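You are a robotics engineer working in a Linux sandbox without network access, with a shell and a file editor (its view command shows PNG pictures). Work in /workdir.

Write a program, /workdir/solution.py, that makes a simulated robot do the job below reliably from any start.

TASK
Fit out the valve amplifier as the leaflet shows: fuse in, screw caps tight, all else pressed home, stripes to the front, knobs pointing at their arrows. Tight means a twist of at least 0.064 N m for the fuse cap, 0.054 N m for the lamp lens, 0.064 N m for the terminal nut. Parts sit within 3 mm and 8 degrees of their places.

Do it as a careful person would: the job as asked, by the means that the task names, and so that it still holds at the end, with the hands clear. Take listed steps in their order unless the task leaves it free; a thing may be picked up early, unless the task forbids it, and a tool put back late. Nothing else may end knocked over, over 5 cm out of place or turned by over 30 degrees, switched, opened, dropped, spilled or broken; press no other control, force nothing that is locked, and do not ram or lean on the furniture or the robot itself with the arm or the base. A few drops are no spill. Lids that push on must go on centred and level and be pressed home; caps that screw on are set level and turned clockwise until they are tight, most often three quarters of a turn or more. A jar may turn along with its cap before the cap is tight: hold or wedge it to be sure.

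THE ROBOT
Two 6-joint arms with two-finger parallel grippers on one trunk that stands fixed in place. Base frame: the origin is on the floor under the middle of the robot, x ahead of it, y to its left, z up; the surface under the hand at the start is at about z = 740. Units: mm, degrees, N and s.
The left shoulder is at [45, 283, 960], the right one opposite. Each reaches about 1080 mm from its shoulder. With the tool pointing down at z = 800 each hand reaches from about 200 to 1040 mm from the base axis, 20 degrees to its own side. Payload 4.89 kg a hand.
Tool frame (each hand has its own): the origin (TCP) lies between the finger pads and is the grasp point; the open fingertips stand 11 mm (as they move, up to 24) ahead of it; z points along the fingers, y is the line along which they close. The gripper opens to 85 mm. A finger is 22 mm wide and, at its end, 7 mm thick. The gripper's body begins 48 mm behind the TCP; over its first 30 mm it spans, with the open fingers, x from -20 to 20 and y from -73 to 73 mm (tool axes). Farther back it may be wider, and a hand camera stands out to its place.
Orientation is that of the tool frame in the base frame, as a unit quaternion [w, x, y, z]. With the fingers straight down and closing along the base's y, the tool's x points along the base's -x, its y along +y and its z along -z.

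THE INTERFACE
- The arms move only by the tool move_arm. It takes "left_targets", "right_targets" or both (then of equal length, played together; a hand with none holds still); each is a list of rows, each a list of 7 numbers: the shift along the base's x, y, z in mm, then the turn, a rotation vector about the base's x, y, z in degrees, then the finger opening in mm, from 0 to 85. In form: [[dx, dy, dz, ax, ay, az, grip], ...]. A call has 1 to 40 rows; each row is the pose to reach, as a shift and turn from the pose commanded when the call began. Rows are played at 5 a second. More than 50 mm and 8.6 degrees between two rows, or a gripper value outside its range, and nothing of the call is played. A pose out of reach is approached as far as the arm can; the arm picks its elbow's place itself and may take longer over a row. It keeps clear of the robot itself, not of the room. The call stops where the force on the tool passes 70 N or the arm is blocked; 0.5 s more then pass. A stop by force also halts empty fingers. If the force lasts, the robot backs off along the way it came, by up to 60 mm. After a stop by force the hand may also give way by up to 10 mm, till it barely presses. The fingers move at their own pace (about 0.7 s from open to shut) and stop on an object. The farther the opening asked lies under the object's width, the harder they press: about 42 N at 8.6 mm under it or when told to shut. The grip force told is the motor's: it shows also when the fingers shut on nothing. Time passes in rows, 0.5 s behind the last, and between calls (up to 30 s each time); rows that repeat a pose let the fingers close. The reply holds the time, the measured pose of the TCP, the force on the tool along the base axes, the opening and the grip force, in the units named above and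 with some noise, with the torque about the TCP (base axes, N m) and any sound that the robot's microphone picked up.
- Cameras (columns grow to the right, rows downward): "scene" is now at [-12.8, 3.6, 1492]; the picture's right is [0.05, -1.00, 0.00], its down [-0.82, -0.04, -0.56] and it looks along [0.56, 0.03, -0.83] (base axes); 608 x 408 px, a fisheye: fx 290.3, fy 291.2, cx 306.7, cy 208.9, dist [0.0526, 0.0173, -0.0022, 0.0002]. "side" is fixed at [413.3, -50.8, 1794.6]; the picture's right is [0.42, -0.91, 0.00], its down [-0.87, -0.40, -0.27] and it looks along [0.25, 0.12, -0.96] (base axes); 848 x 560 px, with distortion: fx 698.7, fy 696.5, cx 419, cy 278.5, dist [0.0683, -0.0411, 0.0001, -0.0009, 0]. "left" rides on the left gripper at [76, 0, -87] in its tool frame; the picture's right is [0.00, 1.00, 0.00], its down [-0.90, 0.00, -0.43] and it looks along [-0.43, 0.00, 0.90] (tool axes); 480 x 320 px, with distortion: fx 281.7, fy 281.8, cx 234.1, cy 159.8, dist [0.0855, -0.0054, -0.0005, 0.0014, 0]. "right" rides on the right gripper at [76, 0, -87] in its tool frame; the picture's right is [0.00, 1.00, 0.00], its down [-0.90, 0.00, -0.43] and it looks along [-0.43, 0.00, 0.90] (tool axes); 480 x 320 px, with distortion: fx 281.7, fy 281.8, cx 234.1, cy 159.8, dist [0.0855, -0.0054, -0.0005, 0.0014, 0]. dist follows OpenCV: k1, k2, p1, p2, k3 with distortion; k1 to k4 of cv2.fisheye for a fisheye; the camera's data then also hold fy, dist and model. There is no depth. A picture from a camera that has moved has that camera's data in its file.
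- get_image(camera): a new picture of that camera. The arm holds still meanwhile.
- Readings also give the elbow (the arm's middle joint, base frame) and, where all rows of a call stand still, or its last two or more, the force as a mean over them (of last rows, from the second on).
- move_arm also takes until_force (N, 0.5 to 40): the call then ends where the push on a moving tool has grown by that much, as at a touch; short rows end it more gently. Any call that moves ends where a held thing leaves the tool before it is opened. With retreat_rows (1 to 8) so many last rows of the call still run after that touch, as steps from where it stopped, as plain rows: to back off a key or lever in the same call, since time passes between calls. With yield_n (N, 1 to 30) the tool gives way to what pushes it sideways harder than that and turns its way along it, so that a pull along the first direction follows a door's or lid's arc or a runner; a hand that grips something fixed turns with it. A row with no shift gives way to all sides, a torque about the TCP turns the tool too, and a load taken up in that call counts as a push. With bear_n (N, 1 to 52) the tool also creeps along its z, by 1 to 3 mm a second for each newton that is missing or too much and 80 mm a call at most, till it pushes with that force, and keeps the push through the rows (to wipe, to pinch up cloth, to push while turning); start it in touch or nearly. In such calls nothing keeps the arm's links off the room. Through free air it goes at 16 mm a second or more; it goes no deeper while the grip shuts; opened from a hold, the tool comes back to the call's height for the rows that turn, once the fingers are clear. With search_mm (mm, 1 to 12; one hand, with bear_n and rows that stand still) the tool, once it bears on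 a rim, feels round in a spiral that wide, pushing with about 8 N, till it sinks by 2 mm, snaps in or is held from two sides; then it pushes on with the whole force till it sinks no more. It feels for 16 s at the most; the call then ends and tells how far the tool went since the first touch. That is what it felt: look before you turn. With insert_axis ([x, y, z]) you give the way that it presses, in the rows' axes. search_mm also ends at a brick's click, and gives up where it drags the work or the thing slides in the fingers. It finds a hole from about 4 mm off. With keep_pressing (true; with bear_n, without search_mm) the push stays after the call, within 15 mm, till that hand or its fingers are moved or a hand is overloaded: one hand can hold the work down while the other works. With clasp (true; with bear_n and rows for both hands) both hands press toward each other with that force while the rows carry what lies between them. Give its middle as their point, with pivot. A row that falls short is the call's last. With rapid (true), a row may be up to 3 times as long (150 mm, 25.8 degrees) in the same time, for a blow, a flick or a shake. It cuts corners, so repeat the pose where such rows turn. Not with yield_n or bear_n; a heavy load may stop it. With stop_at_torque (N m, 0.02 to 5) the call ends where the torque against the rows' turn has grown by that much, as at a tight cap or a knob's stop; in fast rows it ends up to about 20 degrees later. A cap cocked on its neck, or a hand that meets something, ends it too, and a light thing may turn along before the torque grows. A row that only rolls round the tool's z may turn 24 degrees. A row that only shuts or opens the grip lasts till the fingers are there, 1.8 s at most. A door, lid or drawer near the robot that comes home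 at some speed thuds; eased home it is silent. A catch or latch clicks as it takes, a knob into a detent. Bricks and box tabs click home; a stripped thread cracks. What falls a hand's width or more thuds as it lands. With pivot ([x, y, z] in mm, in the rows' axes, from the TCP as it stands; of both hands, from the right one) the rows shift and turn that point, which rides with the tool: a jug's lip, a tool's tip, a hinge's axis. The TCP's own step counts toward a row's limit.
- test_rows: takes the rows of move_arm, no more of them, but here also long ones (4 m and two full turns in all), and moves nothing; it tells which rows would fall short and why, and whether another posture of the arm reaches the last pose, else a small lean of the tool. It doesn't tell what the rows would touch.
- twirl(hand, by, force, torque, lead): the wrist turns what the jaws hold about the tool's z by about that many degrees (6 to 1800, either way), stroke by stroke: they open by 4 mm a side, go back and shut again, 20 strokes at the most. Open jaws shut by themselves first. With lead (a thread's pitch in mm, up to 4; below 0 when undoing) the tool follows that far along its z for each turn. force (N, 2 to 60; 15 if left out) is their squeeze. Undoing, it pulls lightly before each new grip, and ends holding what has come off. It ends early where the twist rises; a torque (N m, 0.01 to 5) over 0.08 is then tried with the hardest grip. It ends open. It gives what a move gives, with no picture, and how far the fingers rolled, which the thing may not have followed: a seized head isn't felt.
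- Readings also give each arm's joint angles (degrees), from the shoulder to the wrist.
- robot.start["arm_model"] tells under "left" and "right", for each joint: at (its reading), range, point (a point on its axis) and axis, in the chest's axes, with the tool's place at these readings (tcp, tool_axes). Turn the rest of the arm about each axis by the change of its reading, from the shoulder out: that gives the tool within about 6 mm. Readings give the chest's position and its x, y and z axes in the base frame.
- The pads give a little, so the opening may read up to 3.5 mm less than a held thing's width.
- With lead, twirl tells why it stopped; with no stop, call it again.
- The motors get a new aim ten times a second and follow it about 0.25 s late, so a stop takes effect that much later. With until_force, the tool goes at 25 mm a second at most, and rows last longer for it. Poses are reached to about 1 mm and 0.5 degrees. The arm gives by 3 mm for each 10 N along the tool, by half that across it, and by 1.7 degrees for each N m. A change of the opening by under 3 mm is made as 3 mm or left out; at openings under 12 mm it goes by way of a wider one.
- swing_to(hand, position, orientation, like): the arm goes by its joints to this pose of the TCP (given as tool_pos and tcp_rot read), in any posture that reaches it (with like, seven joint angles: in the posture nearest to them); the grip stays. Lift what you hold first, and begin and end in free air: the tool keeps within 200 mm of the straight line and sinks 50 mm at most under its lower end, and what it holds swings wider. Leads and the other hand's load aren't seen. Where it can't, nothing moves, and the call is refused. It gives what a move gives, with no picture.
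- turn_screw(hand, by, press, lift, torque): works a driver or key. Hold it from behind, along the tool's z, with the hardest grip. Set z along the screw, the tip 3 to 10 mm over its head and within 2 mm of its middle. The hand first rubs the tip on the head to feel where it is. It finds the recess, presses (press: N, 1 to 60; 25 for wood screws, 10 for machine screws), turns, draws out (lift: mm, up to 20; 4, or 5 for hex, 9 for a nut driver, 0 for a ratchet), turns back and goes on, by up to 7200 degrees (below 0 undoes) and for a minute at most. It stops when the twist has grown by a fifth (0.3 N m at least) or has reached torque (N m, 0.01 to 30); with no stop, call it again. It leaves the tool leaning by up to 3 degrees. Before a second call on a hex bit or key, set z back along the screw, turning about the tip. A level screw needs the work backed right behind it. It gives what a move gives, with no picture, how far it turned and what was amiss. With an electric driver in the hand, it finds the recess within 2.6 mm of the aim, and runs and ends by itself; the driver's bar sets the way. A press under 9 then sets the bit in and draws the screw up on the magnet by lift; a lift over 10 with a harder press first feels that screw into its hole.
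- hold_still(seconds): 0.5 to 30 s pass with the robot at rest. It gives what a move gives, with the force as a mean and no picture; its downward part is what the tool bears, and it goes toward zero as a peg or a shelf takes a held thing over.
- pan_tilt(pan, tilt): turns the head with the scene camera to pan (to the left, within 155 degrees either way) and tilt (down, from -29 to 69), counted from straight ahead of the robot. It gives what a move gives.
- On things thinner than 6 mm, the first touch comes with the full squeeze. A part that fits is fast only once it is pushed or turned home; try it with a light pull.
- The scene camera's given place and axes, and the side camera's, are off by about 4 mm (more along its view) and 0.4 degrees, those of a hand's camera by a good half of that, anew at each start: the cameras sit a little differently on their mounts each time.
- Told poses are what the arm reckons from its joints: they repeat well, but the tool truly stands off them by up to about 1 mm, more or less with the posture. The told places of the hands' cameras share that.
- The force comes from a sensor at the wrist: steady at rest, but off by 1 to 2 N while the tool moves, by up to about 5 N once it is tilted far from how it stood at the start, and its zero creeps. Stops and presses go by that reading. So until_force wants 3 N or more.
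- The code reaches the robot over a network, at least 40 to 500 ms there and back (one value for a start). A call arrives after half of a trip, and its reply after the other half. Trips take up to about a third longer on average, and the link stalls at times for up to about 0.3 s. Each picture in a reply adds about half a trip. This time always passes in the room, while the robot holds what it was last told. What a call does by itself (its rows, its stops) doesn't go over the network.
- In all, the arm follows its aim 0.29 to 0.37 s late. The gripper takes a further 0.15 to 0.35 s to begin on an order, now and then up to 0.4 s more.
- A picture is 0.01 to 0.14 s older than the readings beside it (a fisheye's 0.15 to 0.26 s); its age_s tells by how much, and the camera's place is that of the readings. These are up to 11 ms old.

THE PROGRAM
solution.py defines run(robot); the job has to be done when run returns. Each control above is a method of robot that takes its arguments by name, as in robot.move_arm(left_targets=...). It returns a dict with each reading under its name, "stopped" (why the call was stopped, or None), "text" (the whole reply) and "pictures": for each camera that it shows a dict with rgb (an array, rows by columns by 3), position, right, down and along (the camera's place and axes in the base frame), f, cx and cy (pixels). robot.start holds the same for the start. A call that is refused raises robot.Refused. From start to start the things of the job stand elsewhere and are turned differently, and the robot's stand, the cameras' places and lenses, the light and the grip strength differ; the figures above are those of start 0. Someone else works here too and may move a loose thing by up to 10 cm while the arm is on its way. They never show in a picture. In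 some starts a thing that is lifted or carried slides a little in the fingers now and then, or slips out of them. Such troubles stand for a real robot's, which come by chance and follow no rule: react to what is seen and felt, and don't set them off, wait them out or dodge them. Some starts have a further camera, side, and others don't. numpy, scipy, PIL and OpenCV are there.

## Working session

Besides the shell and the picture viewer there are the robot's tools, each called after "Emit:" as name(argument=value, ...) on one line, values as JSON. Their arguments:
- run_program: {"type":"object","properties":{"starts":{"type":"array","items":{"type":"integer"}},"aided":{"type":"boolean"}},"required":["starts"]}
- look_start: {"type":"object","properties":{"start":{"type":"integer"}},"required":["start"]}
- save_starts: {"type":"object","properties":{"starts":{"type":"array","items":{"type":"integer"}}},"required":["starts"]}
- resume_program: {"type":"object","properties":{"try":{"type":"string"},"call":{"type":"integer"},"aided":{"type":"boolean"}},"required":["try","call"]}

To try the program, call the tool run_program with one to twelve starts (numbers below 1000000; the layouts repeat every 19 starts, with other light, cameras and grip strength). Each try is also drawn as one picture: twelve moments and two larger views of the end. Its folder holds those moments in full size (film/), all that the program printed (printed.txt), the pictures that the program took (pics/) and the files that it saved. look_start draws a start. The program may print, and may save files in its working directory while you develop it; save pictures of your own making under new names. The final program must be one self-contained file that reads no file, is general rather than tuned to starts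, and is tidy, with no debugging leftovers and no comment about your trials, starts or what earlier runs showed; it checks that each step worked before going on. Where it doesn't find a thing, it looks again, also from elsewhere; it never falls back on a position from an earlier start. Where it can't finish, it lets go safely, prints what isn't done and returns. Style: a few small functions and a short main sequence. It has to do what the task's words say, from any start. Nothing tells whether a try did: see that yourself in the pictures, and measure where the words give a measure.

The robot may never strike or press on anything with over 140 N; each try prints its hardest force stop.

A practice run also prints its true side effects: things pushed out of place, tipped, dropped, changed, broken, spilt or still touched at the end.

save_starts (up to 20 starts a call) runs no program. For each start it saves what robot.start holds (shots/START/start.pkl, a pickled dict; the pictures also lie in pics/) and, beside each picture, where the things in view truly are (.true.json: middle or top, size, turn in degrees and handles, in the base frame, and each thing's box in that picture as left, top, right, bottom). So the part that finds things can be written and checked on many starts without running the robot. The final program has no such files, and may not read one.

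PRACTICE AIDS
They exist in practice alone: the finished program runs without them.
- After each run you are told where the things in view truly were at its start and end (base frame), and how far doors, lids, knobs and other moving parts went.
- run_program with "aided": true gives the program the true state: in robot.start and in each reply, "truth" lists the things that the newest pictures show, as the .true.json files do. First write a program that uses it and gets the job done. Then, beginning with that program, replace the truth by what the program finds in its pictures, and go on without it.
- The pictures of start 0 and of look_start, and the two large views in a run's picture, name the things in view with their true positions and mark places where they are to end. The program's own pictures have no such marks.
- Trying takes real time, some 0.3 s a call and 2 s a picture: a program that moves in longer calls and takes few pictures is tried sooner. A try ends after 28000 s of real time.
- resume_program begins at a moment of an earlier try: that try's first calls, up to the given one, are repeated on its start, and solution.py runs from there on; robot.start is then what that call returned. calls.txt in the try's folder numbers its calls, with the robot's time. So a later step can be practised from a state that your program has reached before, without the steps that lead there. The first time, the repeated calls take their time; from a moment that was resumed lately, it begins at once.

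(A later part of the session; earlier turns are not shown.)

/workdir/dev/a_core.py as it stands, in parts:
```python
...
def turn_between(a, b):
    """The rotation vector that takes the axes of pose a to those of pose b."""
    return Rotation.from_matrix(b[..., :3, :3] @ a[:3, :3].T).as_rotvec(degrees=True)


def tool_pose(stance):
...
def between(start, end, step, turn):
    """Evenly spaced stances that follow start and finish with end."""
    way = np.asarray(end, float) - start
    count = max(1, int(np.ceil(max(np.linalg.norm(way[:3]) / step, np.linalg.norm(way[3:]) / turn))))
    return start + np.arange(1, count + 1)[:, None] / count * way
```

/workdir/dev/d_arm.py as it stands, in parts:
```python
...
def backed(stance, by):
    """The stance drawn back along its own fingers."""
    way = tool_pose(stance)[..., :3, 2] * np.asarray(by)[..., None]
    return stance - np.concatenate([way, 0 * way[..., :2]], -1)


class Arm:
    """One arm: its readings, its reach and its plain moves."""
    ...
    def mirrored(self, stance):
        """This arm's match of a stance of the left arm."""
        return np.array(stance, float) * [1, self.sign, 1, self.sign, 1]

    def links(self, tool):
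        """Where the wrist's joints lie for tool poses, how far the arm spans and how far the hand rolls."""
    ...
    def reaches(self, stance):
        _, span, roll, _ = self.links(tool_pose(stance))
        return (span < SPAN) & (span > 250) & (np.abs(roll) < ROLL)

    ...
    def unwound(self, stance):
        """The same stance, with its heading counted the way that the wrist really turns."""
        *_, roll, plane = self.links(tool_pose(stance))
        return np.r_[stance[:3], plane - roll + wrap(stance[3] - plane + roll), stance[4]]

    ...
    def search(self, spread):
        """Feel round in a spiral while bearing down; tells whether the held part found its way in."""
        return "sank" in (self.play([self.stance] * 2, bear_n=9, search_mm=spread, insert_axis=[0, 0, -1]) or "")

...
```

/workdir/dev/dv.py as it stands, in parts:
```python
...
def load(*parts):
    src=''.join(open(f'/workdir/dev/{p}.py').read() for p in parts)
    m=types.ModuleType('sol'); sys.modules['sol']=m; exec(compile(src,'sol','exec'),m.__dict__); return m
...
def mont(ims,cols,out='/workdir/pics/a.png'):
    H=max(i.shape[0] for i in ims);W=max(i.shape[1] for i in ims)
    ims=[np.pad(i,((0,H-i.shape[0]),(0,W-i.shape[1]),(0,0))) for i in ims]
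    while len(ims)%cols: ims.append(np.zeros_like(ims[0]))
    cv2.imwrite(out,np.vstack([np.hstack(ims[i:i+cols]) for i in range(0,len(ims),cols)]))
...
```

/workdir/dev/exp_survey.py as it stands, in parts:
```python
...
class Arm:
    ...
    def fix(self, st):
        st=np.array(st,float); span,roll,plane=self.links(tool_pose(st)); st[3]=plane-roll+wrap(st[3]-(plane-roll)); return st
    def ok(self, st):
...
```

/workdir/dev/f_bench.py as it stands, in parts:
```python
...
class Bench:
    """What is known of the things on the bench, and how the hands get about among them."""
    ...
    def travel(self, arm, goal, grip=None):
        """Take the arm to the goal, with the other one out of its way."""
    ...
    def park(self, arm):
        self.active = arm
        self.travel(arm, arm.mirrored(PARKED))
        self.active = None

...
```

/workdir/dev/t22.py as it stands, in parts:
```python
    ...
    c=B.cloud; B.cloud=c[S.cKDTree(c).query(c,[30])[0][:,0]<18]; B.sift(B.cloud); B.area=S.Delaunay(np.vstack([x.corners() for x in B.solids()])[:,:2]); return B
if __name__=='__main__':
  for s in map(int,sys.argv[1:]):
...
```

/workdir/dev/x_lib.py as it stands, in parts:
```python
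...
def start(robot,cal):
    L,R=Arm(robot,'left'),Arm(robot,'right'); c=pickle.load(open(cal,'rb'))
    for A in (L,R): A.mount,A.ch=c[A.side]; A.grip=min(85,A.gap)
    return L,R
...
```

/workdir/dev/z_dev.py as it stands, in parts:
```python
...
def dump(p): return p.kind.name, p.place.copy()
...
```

```bash
cd /workdir/dev; cat ../mk.sh; cat dv.py | head -40; cat > x_reach.py <<'EOF'


import pickle, time
def run(robot):
    bench = Bench(robot); rng = np.random.default_rng(int(robot.start['left_tool_pos'][0] * 10)); out = []
    for arm in bench.arms: bench.park(arm)
    T = time.time()
    for arm in bench.arms:
        bench.travel(arm, arm.mirrored((560, 100, 1050, 0, 0)))
        r = robot.hold_still(seconds=0.5); out.append(('state', arm.side, {k: v for k, v in r.items() if k != 'pictures'}))
        n = 0
        while n < 450:
            s = arm.mirrored([rng.uniform(330, 650), rng.uniform(-420, 560), rng.uniform(770, 950), rng.uniform(-180, 180), rng.uniform(-65, 65)])
            j, span, roll, _ = arm.links(tool_pose(s))
            if not (200 < span < 825 and abs(roll) < 170) or j[:, 0].min() > 400: continue
            g = arm.unwound(s); path = between(arm.stance, g, 60, 15)
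            if not arm.reaches(path[:-2]).all(): continue
            tools = tool_pose(path)
            rows = np.c_[np.round(tools[:, :3, 3] - arm.tool[:3, 3]), turn_between(arm.tool, tools), np.full(len(tools), 85)]
            try: t = robot.test_rows(**{arm.side + '_targets': rows.tolist()})
            except robot.Refused as e: t = {'text': 'REF ' + str(e)}
            out.append((arm.side, path, t['text'])); n += 1
    pickle.dump(out, open('reach.pkl', 'wb')); print(time.time() - T)
EOF
/workdir/mk.sh a_core b_solid c_things d_arm e_parts f_bench x_reach
```

```text
#!/bin/bash
cd /workdir/dev; cat $(for p in "$@"; do echo $p.py; done) > ../solution.py; python -c "compile(open('/workdir/solution.py').read(),'s','exec')"
import sys,pickle,json,glob,os,types
import numpy as np, cv2
np.set_printoptions(precision=2,suppress=True,linewidth=170)
def load(*parts):
    src=''.join(open(f'/workdir/dev/{p}.py').read() for p in parts)
    m=types.ModuleType('sol'); sys.modules['sol']=m; exec(compile(src,'sol','exec'),m.__dict__); return m
def truth(s):
    th={}
    for f in sorted(glob.glob(f'/workdir/shots/{s%19}/pics/*.true.json')):
        for t in json.load(open(f))['things']: th[(t['name'],tuple(t['centre']))]=t
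    return list(th.values())
def views(S,pat,arms):
    out=[]
    for f in sorted(glob.glob(pat)):
        p=pickle.load(open(f,'rb')); side=p.get('side','right')
        a=arms.setdefault(side,types.SimpleNamespace(mount=S.MOUNT.copy(),side=side))
        a.tool=p['tool'] if 'tool' in p else S.pose(p['tcp'] if 'tcp' in p else p['position']-np.array([p['right'],p['down'],p['along']]).T@S.MOUNT[:3,:3].T@S.MOUNT[:3,3]); a.gap=p.get('gap',85)
        v=S.View(p,a); v.name=os.path.basename(f)[:-4]; out.append(v)
    return out
def draw(S,v,rows_places,sc=2,solids=(),crop=None):
    im=v.rgb[...,::-1].clip(0,255).astype(np.uint8).copy(); im[~v.frame]=im[~v.frame]//2+[0,0,50]
    im=cv2.resize(im,None,fx=sc,fy=sc,interpolation=cv2.INTER_CUBIC)
    for s in solids:
        cv2.polylines(im,[cv2.convexHull(((v.project(s.corners())+.5)*sc-.5).round().astype(np.int32))],True,(255,255,0),1)
    for o,pl in rows_places:
        r=o(S.carry(S.inverse(pl),v.eye)) if callable(o) else o
        for u in (v.project(S.carry(pl,r[:,:3]))+.5)*sc-.5:
            if abs(u).max()<1e4: cv2.circle(im,tuple((u*8).round().astype(int)),6,(0,255,0),-1,cv2.LINE_AA,3)
    if crop is not None:
        c=((v.project(np.array(crop[0],float))+.5)*sc); im=cv2.getRectSubPix(im,(crop[1],crop[1]),tuple(c.round()))
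    im=np.ascontiguousarray(im[::-1,::-1]); cv2.putText(im,getattr(v,'name',''),(3,12),0,.45,(0,255,255)); return im
def mont(ims,cols,out='/workdir/pics/a.png'):
    H=max(i.shape[0] for i in ims);W=max(i.shape[1] for i in ims)
    ims=[np.pad(i,((0,H-i.shape[0]),(0,W-i.shape[1]),(0,0))) for i in ims]
    while len(ims)%cols: ims.append(np.zeros_like(ims[0]))
    cv2.imwrite(out,np.vstack([np.hstack(ims[i:i+cols]) for i in range(0,len(ims),cols)]))
def survey(S,s):
    cal=pickle.load(open('/workdir/dev/cal.pkl','rb')); arms={}
    vs=views(S,f'/workdir/runs/008_start{s}/s_*.pkl',arms)
    for k,a in arms.items(): a.mount=cal[s,k][0]
```

Emit:
run_program(starts=[0,1])

```text
start 0: the program ran to its end; ended at 69 s after 908 calls; force stops 0; side effects: none; picture: runs/024_start0/film.png
truly, at the start (base frame, mm): amplifier chassis middle [644.0, 51.0, 793.0], turned -106.0 degrees; cartridge fuse middle [595.0, 334.0, 760.0], turned 90.0 degrees; output valve middle [805.0, 266.0, 807.0], turned 90.0 degrees; output valve middle [805.0, 334.0, 807.0], turned 90.0 degrees; rectifier valve middle [735.0, 266.0, 796.0], turned 90.0 degrees; driver valve middle [595.0, 266.0, 780.0], turned 90.0 degrees; driver valve middle [665.0, 266.0, 780.0], turned 90.0 degrees; filter capacitor middle [807.0, 73.0, 754.0], turned 50.0 degrees; filter capacitor middle [506.0, 273.0, 754.0], turned 125.0 degrees; screening can middle [923.0, -148.0, 755.0], turned 147.0 degrees; screening can middle [606.0, -193.0, 755.0], turned -46.0 degrees; pointer knob middle [803.0, -140.0, 748.0], turned 160.0 degrees; pointer knob middle [691.0, -284.0, 748.0], turned -111.0 degrees; pointer knob middle [804.0, -208.0, 748.0], turned -62.0 degrees; fuse cap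 middle [751.0, -163.0, 753.0], turned -111.0 degrees; lamp lens middle [831.0, -46.0, 749.0], turned 180.0 degrees
truly, at the end (base frame, mm): amplifier chassis middle [644.0, 51.0, 793.0], turned -106.0 degrees; cartridge fuse middle [595.0, 334.0, 760.0], turned 90.0 degrees; output valve middle [805.0, 266.0, 807.0], turned 90.0 degrees; output valve middle [805.0, 334.0, 807.0], turned 90.0 degrees; rectifier valve middle [735.0, 266.0, 796.0], turned 90.0 degrees; driver valve middle [595.0, 266.0, 780.0], turned 90.0 degrees; driver valve middle [665.0, 266.0, 780.0], turned 90.0 degrees; filter capacitor middle [807.0, 73.0, 754.0], turned 50.0 degrees; filter capacitor middle [506.0, 273.0, 754.0], turned 125.0 degrees; screening can middle [923.0, -148.0, 755.0], turned 147.0 degrees; screening can middle [606.0, -193.0, 755.0], turned -46.0 degrees; pointer knob middle [803.0, -140.0, 748.0], turned 160.0 degrees; pointer knob middle [691.0, -284.0, 748.0], turned -111.0 degrees; pointer knob middle [804.0, -208.0, 748.0], turned -62.0 degrees; fuse cap middle [751.0, -163.0, 753.0], turned -111.0 degrees; lamp lens middle [831.0, -46.0, 749.0], turned 180.0 degrees
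97.50770497322083

start 1: the program ran to its end; ended at 111 s after 907 calls; force stops 0; side effects: none; picture: runs/024_start1/film.png
truly, at the start (base frame, mm): amplifier chassis middle [640.0, 45.0, 793.0], turned -90.0 degrees; cartridge fuse middle [495.0, 334.0, 760.0], turned 90.0 degrees; output valve middle [705.0, 266.0, 807.0], turned 90.0 degrees; output valve middle [705.0, 334.0, 807.0], turned 90.0 degrees; rectifier valve middle [635.0, 266.0, 796.0], turned 90.0 degrees; driver valve middle [495.0, 266.0, 780.0], turned 90.0 degrees; driver valve middle [565.0, 266.0, 780.0], turned 90.0 degrees; filter capacitor middle [819.0, 307.0, 754.0], turned 13.0 degrees; filter capacitor middle [498.0, 192.0, 754.0], turned 126.0 degrees; screening can middle [431.0, -351.0, 755.0], turned 48.0 degrees; screening can middle [480.0, -144.0, 755.0], turned -162.0 degrees; pointer knob middle [720.0, -194.0, 748.0], turned 161.0 degrees; pointer knob middle [538.0, -236.0, 748.0], turned 64.0 degrees; pointer knob middle [473.0, -61.0, 748.0], turned -59.0 degrees; fuse cap middle [687.0, -150.0, 749.0], turned -180.0 degrees; lamp lens middle [457.0, 87.0, 749.0], turned -166.0 degrees
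truly, at the end (base frame, mm): amplifier chassis middle [640.0, 45.0, 793.0], turned -90.0 degrees; cartridge fuse middle [495.0, 334.0, 760.0], turned 90.0 degrees; output valve middle [705.0, 266.0, 807.0], turned 90.0 degrees; output valve middle [705.0, 334.0, 807.0], turned 90.0 degrees; rectifier valve middle [635.0, 266.0, 796.0], turned 90.0 degrees; driver valve middle [495.0, 266.0, 780.0], turned 90.0 degrees; driver valve middle [565.0, 266.0, 780.0], turned 90.0 degrees; filter capacitor middle [819.0, 307.0, 754.0], turned 13.0 degrees; filter capacitor middle [498.0, 192.0, 754.0], turned 126.0 degrees; screening can middle [431.0, -351.0, 755.0], turned 48.0 degrees; screening can middle [480.0, -144.0, 755.0], turned -162.0 degrees; pointer knob middle [720.0, -194.0, 748.0], turned 161.0 degrees; pointer knob middle [538.0, -236.0, 748.0], turned 64.0 degrees; pointer knob middle [473.0, -61.0, 748.0], turned -59.0 degrees; fuse cap middle [687.0, -150.0, 749.0], turned -180.0 degrees; lamp lens middle [457.0, 87.0, 749.0], turned -166.0 degrees
113.28937578201294
```

```bash
cd /workdir/dev; cat > t25.py <<'EOF'
from dv import *
import re,collections
D=[]
for s in (0,1):
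    o=pickle.load(open(f'/workdir/runs/024_start{s}/reach.pkl','rb'))
    for r in o:
        if r[0]=='state': print(s,r[1],{k:v for k,v in r[2].items() if 'elbow' in k or 'joint' in k or 'pos' in k})
        else: D.append((s,*r))
c=collections.Counter(re.sub(r'[-\d.]+','#',d[3])[:260] for d in D)
for k,v in c.most_common(25): print(v,k)
EOF
python t25.py
```

```text
0 left {'left_tool_pos': [560.4, 99.9, 1049.9], 'left_joint angles': [19.8, 13.2, 0.0, 88.7, 101.5, 90.5, 20.0], 'left_elbow': [148.8, 381.0, 1373.9], 'right_tool_pos': [279.2, -639.4, 1079.7], 'right_joint angles': [-70.5, -29.9, 0.0, 120.9, 91.0, 90.1, -50.4], 'right_elbow': [-4.0, -218.0, 1328.0], 'chest position': [-0.1, -0.1, 960.1]}
0 right {'left_tool_pos': [279.9, 639.9, 1080.5], 'left_joint angles': [-70.6, -29.8, 0.0, 120.7, 90.8, 89.8, -51.1], 'left_elbow': [-2.9, 219.0, 1329.0], 'right_tool_pos': [559.6, -100.7, 1049.9], 'right_joint angles': [19.5, 12.8, 0.0, 89.4, 102.3, 89.9, 19.5], 'right_elbow': [145.8, -382.0, 1375.0], 'chest position': [-0.1, -0.1, 960.1]}
1 left {'left_tool_pos': [560.6, 99.9, 1050.3], 'left_joint angles': [19.5, 13.2, 0.0, 88.8, 101.5, 89.9, 19.2], 'left_elbow': [148.9, 381.1, 1374.2], 'right_tool_pos': [280.0, -639.6, 1079.7], 'right_joint angles': [-70.3, -29.7, 0.0, 120.8, 91.0, 90.2, -50.6], 'right_elbow': [-4.1, -219.1, 1329.0], 'chest position': [-0.1, -0.2, 960.1]}
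1 right {'left_tool_pos': [279.3, 640.1, 1080.3], 'left_joint angles': [-70.9, -30.1, 0.0, 120.9, 91.1, 89.8, -50.8], 'left_elbow': [-3.1, 216.9, 1328.0], 'right_tool_pos': [560.2, -99.7, 1049.7], 'right_joint angles': [19.6, 12.9, 0.0, 89.3, 102.4, 90.1, 19.7], 'right_elbow': [147.0, -381.9, 1374.0], 'chest position': [-0.1, -0.2, 960.1]}
1596 every row is in reach
36 right hand would fall short: row # (row #: joint # at its end (# is at the shoulder); short by # mm and # degrees; another posture of the arm reaches the last pose)
18 left hand would fall short: row # (row #: joint # at its end (# is at the shoulder); short by # mm and # degrees; another posture of the arm reaches the last pose)
16 left hand would fall short: row #, # (row #: joint # at its end (# is at the shoulder); short by # mm and # degrees; another posture of the arm reaches the last pose)
16 left hand would fall short: row # (row #: the arm would meet the robot's body; short by # mm and # degrees; no clear posture reaches the last pose from here; it does with the tool turned by [#, #, #] degrees about the base axes)
16 right hand would fall short: row #, # (row #: joint # at its end (# is at the shoulder); short by # mm and # degrees; another posture of the arm reaches the last pose)
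15 left hand would fall short: row # (row #: the arm would meet the other arm; short by # mm and # degrees; no clear posture reaches the last pose from here; it does with the tool turned by [#, #, #] degrees about the base axes)
15 right hand would fall short: row # (row #: the arm would meet the other arm; short by # mm and # degrees; no clear posture reaches the last pose from here; it does with the tool turned by [#, #, #] degrees about the base axes)
11 right hand would fall short: row #, # (row #: the arm would meet the other arm; short by # mm and # degrees; no clear posture reaches the last pose from here; it does with the tool turned by [#, #, #] degrees about the base axes)
9 left hand would fall short: row #, # (row #: the arm would meet the other arm; short by # mm and # degrees; no clear posture reaches the last pose from here; it does with the tool turned by [#, #, #] degrees about the base axes)
7 right hand would fall short: row # (row #: the arm would meet the robot's body; short by # mm and # degrees; no clear posture reaches the last pose from here; it does with the tool turned by [#, #, #] degrees about the base axes)
5 left hand would fall short: row #, #, # (row #: joint # at its end (# is at the shoulder); short by # mm and # degrees; another posture of the arm reaches the last pose)
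5 right hand would fall short: row #, #, # (row #: joint # at its end (# is at the shoulder); short by # mm and # degrees; another posture of the arm reaches the last pose)
4 left hand would fall short: row #, #, #, # (row #: joint # at its end (# is at the shoulder); short by # mm and # degrees; another posture of the arm reaches the last pose)
4 left hand would fall short: row #, # (row #: the arm would meet the other arm; short by # mm and # degrees; no clear posture reaches the last pose from here)
4 right hand would fall short: row #, #, # (row #: the arm would meet the other arm; short by # mm and # degrees; no clear posture reaches the last pose from here; it does with the tool turned by [#, #, #] degrees about the base axes)
3 right hand would fall short: row # (row #: joint # at its end (# is at the shoulder); short by # mm and # degrees; no clear posture reaches the last pose from here; it does with the tool turned by [#, #, #] degrees about the base axes)
2 left hand would fall short: row # (row #: the arm would meet the other arm; short by # mm and # degrees; no clear posture reaches the last pose from here)
2 left hand would fall short: row #, #, #, # (row #: the arm would meet the other arm; short by # mm and # degrees; no clear posture reaches the last pose from here; it does with the tool turned by [#, #, #] degrees about the base axes)
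2 right hand would fall short: row #, # (row #: the arm would meet the other arm; short by # mm and # degrees; no clear posture reaches the last pose from here)
2 right hand would fall short: row # (row #: the arm would meet the other arm; short by # mm and # degrees; no clear posture reaches the last pose from here)
2 right hand would fall short: row #, #, # (row #: the arm would meet the other arm; short by # mm and # degrees; another posture of the arm reaches the last pose)
2 right hand would fall short: row #, #, #, # (row #: the arm would meet the other arm; short by # mm and # degrees; no clear posture reaches the last pose from here; it does with the tool turned by [#, #, #] degrees about the base axes)
1 left hand would fall short: row #, # (row #: the arm would meet the robot's body; short by # mm and # degrees; no clear posture reaches the last pose from here; it does with the tool turned by [#, #, #] degrees about the base axes)
1 left hand would fall short: row #, # (row #: joint # at its end (# is at the shoulder); short by # mm and # degrees; no clear posture reaches the last pose from here; it does with the tool turned by [#, #, #] degrees about the base axes)
```

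```bash
cd /workdir/dev; cat >> t25.py <<'EOF'
print('----')
S=load('a_core','b_solid','c_things','d_arm')
rob=types.SimpleNamespace(start=pickle.load(open('/workdir/shots/0/start.pkl','rb'))); A=S.Arm(rob,'left')
print({k:[j['range'] for j in v['joints']] if 'joints' in v else v for k,v in rob.start['arm_model'].items()} if 0 else str(rob.start['arm_model']['left'])[:900])
P=[];L=[]
for s,side,path,t in D:
    p=path*([1,1,1,1,1] if side=='left' else [1,-1,1,-1,1])
    m=re.search(r'fall short: row ([\d, ]+)',t); bad=[int(x)-1 for x in m.group(1).replace(' ','').split(',') if x] if m else []
    why='ok' if not m else re.search(r'joint \d',t).group(0) if 'joint' in t else 'body' if 'body' in t else 'other' if 'other arm' in t else t[:200]
    if not m: P+= [p[-1]]; L+=['ok']
    else: P.append(p[bad[0]]); L.append(why)
P=np.array(P);L=np.array(L); print(collections.Counter(L))
T=S.tool_pose(P); J,span,roll,plane=A.links(T)
pickle.dump((P,L),open('/tmp/reach.pkl','wb'))
import matplotlib; matplotlib.use('Agg'); import matplotlib.pyplot as plt
f,ax=plt.subplots(2,3,figsize=(16,10)); W=J[:,0]+0
wr=T[:,:3,3]-242*T[:,:3,2]
for l in sorted(set(L),key=lambda l:l!='ok'):
    m=L==l; kw=dict(s=5 if l=='ok' else 14,label=l,c='0.7' if l=='ok' else None)
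    ax[0,0].scatter(wr[m,1],wr[m,0],**kw); ax[0,1].scatter(J[m,2,1],J[m,2,0],**kw); ax[0,2].scatter(J[m,0,1],J[m,0,0],**kw)
    ax[1,0].scatter(span[m],roll[m],**kw); ax[1,1].scatter(plane[m],span[m],**kw); ax[1,2].scatter(P[m,1],P[m,0],**kw)
for a,t in zip(ax.flat,['wrist y,x','J2 y,x','J0','span,roll','plane,span','tcp']): a.set_title(t); a.grid()
ax[0,0].legend(); plt.tight_layout(); plt.savefig('/workdir/pics/a.png',dpi=80)
EOF
rm -f ../pics/a.png; python t25.py | sed -n '/----/,$p'
```

```text
----
{'at': [6.26, -2.46, 0.0, 103.79, 101.22, 89.74, 6.28], 'range': [[-170.0, 170.0], [-95.0, 112.0], [0.0, 0.0], [2.0, 164.0], [-66.0, 273.0], [-170.0, 170.0], [-175.0, 175.0]], 'point': [[60.0, 420.0, 0.0], [44.9, 282.8, 0.0], [44.9, 282.8, 0.0], [41.1, 415.0, 424.6], [423.2, 373.1, 347.6], [409.3, 246.9, 347.6], [508.5, 235.5, 247.4]], 'axis': [[0.0, 0.0, -1.0], [0.1091, 0.994, 0.0], [0.0, 0.0, 0.0], [0.1091, 0.994, 0.0], [-0.1091, -0.994, 0.0], [0.994, -0.1091, -0.0019], [0.0024, 0.0044, 1.0]], 'slides': [False, False, False, False, False, False, False], 'tcp': [508.1, 234.9, 105.4], 'tool_axes': [[-1.0, -0.0003, 0.0024], [-0.0003, 1.0, -0.0044], [-0.0024, -0.0044, -1.0]]}
Counter({np.str_('ok'): 1596, np.str_('joint 6'): 101, np.str_('other'): 74, np.str_('body'): 24, np.str_('joint 3'): 5})Traceback (most recent call last):
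  File "/workdir/dev/t25.py", line 25, in <module>
    import matplotlib; matplotlib.use('Agg'); import matplotlib.pyplot as plt
    ^^^^^^^^^^^^^^^^^
ModuleNotFoundError: No module named 'matplotlib'
```

```bash
cd /workdir/dev; cat > t25.py <<'EOF'
from dv import *
S=load('a_core','b_solid','c_things','d_arm')
rob=types.SimpleNamespace(start=pickle.load(open('/workdir/shots/0/start.pkl','rb'))); A=S.Arm(rob,'left')
P,L=pickle.load(open('/tmp/reach.pkl','rb'))
T=S.tool_pose(P); J,span,roll,plane=A.links(T); wr=T[:,:3,3]-242*T[:,:3,2]
C={'ok':(190,190,190),'joint 6':(0,0,255),'other':(255,0,0),'body':(0,160,0),'joint 3':(255,0,255)}
def sc(x,y,t):
    im=np.full((420,520,3),255,np.uint8); f=lambda v,a,n:((v-a.min())/np.ptp(a)*(n-50)+35)
    for l in C:
        for a,b in zip(x[L==l],y[L==l]): cv2.circle(im,(int(f(a,x,520)),int(420-f(b,y,420))),2,C[l],-1)
    for v in np.linspace(x.min(),x.max(),7): cv2.putText(im,f'{v:.0f}',(int(f(v,x,520))-12,415),0,.4,(0,0,0))
    for v in np.linspace(y.min(),y.max(),7): cv2.putText(im,f'{v:.0f}',(0,int(420-f(v,y,420))),0,.4,(0,0,0))
    cv2.putText(im,t,(200,12),0,.5,(0,0,0)); return im
if __name__=='__main__': mont([sc(wr[:,1],wr[:,0],'wrist y,x'),sc(J[:,2,1],J[:,2,0],'J2'),sc(J[:,0,1],J[:,0,0],'J0'),sc(span,roll,'span roll'),sc(plane,span,'plane span'),sc(P[:,1],P[:,0],'tcp')],3)
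EOF
rm -f ../pics/a.png; python t25.py
```

```text
(no output)
```

View /workdir/pics/a.png

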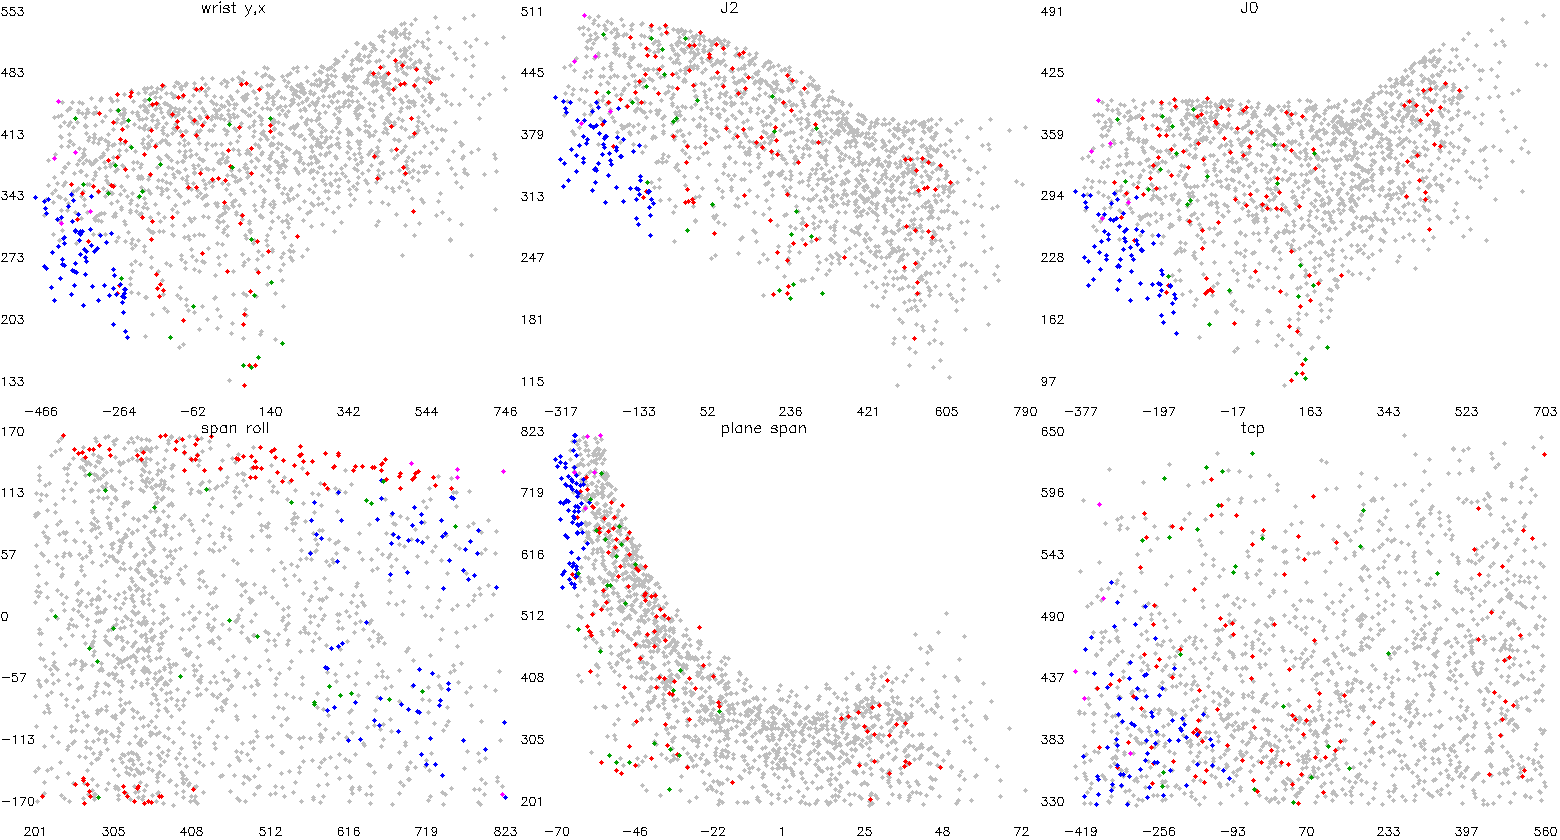

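```bash
cd /workdir/dev; cat > t26.py <<'EOF'
from t25 import *
import collections
ok=np.linalg.norm(np.c_[P[:,3],P[:,4]*.6],axis=1)<165
print(collections.Counter(L[ok]))
for i in np.flatnonzero(ok&(L!='ok')&(L!='other')): print(L[i],P[i].round(),'wr',wr[i].round(),'J0',J[i,0].round(),'J2',J[i,2].round(),'span %.0f roll %.0f plane %.0f'%(span[i],roll[i],plane[i]))
m=ok&(L=='other'); print('other: plane max',np.sort(plane[m])[-5:],'span min',span[m].min())
for lim in (-62,-60,-58,-56): print(lim,(ok&(L=='ok')&(plane<lim)).sum(),(m&(plane>=lim)).sum())
for x in (150,180,200,220,240): print(x,(ok&(L=='ok')&(J[:,0,0]<x)).sum(),(ok&(L=='body')&(J[:,0,0]>=x)).sum())
print('ok span<250',(ok&(span<250)&(L=='ok')).sum(), span[ok&(L=='ok')].max())
for s in ([455.6,-314.1,767,167.4,-45],[443,-93,778,-117,-65],[528.6,60.4,778,-22.3,55]):
  for b in (0,60,120):
    t=S.tool_pose(S.backed(np.array(s),b)); j,sp,r,pl=A.links(t); print(s,b,j.round().tolist(),sp,r,pl)
EOF
python t26.py
```

```text
Counter({np.str_('ok'): 1526, np.str_('other'): 67, np.str_('body'): 22, np.str_('joint 3'): 1})
body [354.  74. 772.   1.  55.] wr [155.  71. 910.] J0 [109. 132. 845.] J2 [216. 212. 845.] span 284 roll -38 plane -53
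body [ 568. -164.  935. -153.  -59.] wr [ 382. -259. 1058.] J0 [ 326. -180. 1033.] J2 [ 435. -102. 1033.] span 646 roll 107 plane -54
body [ 612. -233.  823. -144.  -65.] wr [ 436. -362.  926.] J0 [ 379. -280.  932.] J2 [ 489. -204.  932.] span 758 roll 86 plane -55
body [ 460. -199.  942.   12.   60.] wr [ 255. -243. 1062.] J0 [ 213. -163. 1020.] J2 [ 331. -101. 1020.] span 590 roll -61 plane -62
body [ 585.  181.  862. -137.  -62.] wr [429.  34. 975.] J0 [353.  82. 931.] J2 [423. 196. 931.] span 428 roll 120 plane -32
body [ 560.  -29.  893. -147.  -61.] wr [ 383. -144. 1011.] J0 [319. -72. 985.] J2 [419.  17. 985.] span 540 roll 108 plane -48
body [634. -50. 893.  35.  63.] wr [ 457. -172. 1004.] J0 [ 390. -105.  972.] J2 [486. -11. 972.] span 606 roll -69 plane -45
body [ 559. -278.  890.   18.   59.] wr [ 361. -341. 1014.] J0 [ 313. -261.  979.] J2 [ 428. -192.  979.] span 714 roll -65 plane -59
body [ 588. -121.  810.   27.   60.] wr [ 402. -217.  931.] J0 [ 343. -144.  898.] J2 [447. -59. 898.] span 619 roll -68 plane -51
body [ 530.  335.  798. -116.  -64.] wr [435. 140. 905.] J0 [343. 173. 884.] J2 [389. 299. 884.] span 359 roll 103 plane -20
body [344. -45. 790. 117. -60.] wr [250. 142. 911.] J0 [203. 172. 828.] J2 [274. 286. 828.] span 285 roll -163 plane -32
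body [ 622. -146.  937.   31.   58.] wr [ 445. -251. 1064.] J0 [ 383. -177. 1039.] J2 [ 486.  -91. 1039.] span 670 roll -73 plane -50
body [ 346. -236.  822.  -55.   64.] wr [222. -58. 929.] J0 [197. -22. 839.] J2 [308.  54. 839.] span 459 roll -0 plane -56
joint 3 [ 374. -303.  886.   98.   28.] wr [ 390. -416. 1099.] J0 [ 345. -339. 1144.] J2 [ 461. -271. 1144.] span 820 roll -160 plane -60
body [ 358. -235.  793.  -35.   59.] wr [ 187. -117.  917.] J0 [161. -67. 834.] J2 [280.  -5. 834.] span 495 roll -15 plane -63
body [554. 176. 910.  38.  65.] wr [ 380.   42. 1013.] J0 [311.  88. 958.] J2 [386. 199. 958.] span 394 roll -52 plane -34
body [415.  14. 789. -25.  56.] wr [235. 100. 925.] J0 [191. 137. 843.] J2 [276. 240. 843.] span 305 roll -8 plane -40
body [536. -84. 942.  30.  61.] wr [ 352. -190. 1058.] J0 [ 293. -112. 1036.] J2 [ 400.  -32. 1036.] span 571 roll -76 plane -53
body [ 461.  233.  869. -139.  -63.] wr [299.  91. 979.] J0 [224. 143. 936.] J2 [301. 253. 936.] span 294 roll 119 plane -35
body [332.  36. 783. -42.  57.] wr [181. 171. 915.] J0 [136. 202. 831.] J2 [213. 312. 831.] span 228 roll 4 plane -35
body [380. 108. 797.  -0.  63.] wr [165. 109. 908.] J0 [124. 153. 828.] J2 [222. 244. 828.] span 273 roll -26 plane -47
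body [ 618. -112.  834. -149.  -63.] wr [ 434. -225.  942.] J0 [ 372. -152.  913.] J2 [474. -65. 913.] span 639 roll 109 plane -50
body [531. -89. 820.  30.  62.] wr [ 347. -197.  935.] J0 [ 289. -118.  916.] J2 [397. -38. 916.] span 570 roll -77 plane -54
other: plane max [-61.07 -60.99 -60.83 -59.9  -59.13] span min 566.0118415083215
-62 17 8
-60 46 2
-58 77 0
-56 139 0
150 11 19
180 28 18
200 44 16
220 80 14
240 123 13
ok span<250 124 819.263787560252
[455.6, -314.1, 767, 167.4, -45] 0 [[249.0, -204.0, 883.0], [307.0, -171.0, 883.0], [366.0, -139.0, 883.0]] 642.0845293267911 141.17365116389732 -61.29630503363728
[455.6, -314.1, 767, 167.4, -45] 60 [[210.0, -191.0, 928.0], [270.0, -162.0, 928.0], [330.0, -132.0, 928.0]] 615.8217540919424 138.54930435277464 -63.91832708241031
[455.6, -314.1, 767, 167.4, -45] 120 [[172.0, -179.0, 972.0], [233.0, -153.0, 972.0], [295.0, -126.0, 972.0]] 594.4636114944235 135.64940656667437 -66.72101911559076
[443, -93, 778, -117, -65] 0 [[308.0, -232.0, 954.0], [365.0, -196.0, 954.0], [422.0, -161.0, 954.0]] 684.0805254064625 35.04708164385332 -58.06926097978229
[443, -93, 778, -117, -65] 60 [[288.0, -281.0, 983.0], [347.0, -249.0, 983.0], [406.0, -217.0, 983.0]] 725.2804135152185 31.613810603383488 -61.47292024039832
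[443, -93, 778, -117, -65] 120 [[268.0, -330.0, 1010.0], [329.0, -302.0, 1010.0], [389.0, -273.0, 1010.0]] 768.7226170950129 28.76498411181486 -64.59101431749671
[528.6, 60.4, 778, -22.3, 55] 0 [[293.0, 160.0, 835.0], [322.0, 221.0, 835.0], [351.0, 281.0, 835.0]] 345.83164574465377 -1.8163193123349408 -25.464495633860203
[528.6, 60.4, 778, -22.3, 55] 60 [[248.0, 179.0, 869.0], [277.0, 240.0, 869.0], [307.0, 300.0, 869.0]] 289.01531387646884 -2.08610438215458 -25.933740265723745
[528.6, 60.4, 778, -22.3, 55] 120 [[203.0, 199.0, 904.0], [233.0, 259.0, 904.0], [263.0, 318.0, 904.0]] 233.69533731942556 -2.4483077965484594 -26.563209204777902
```

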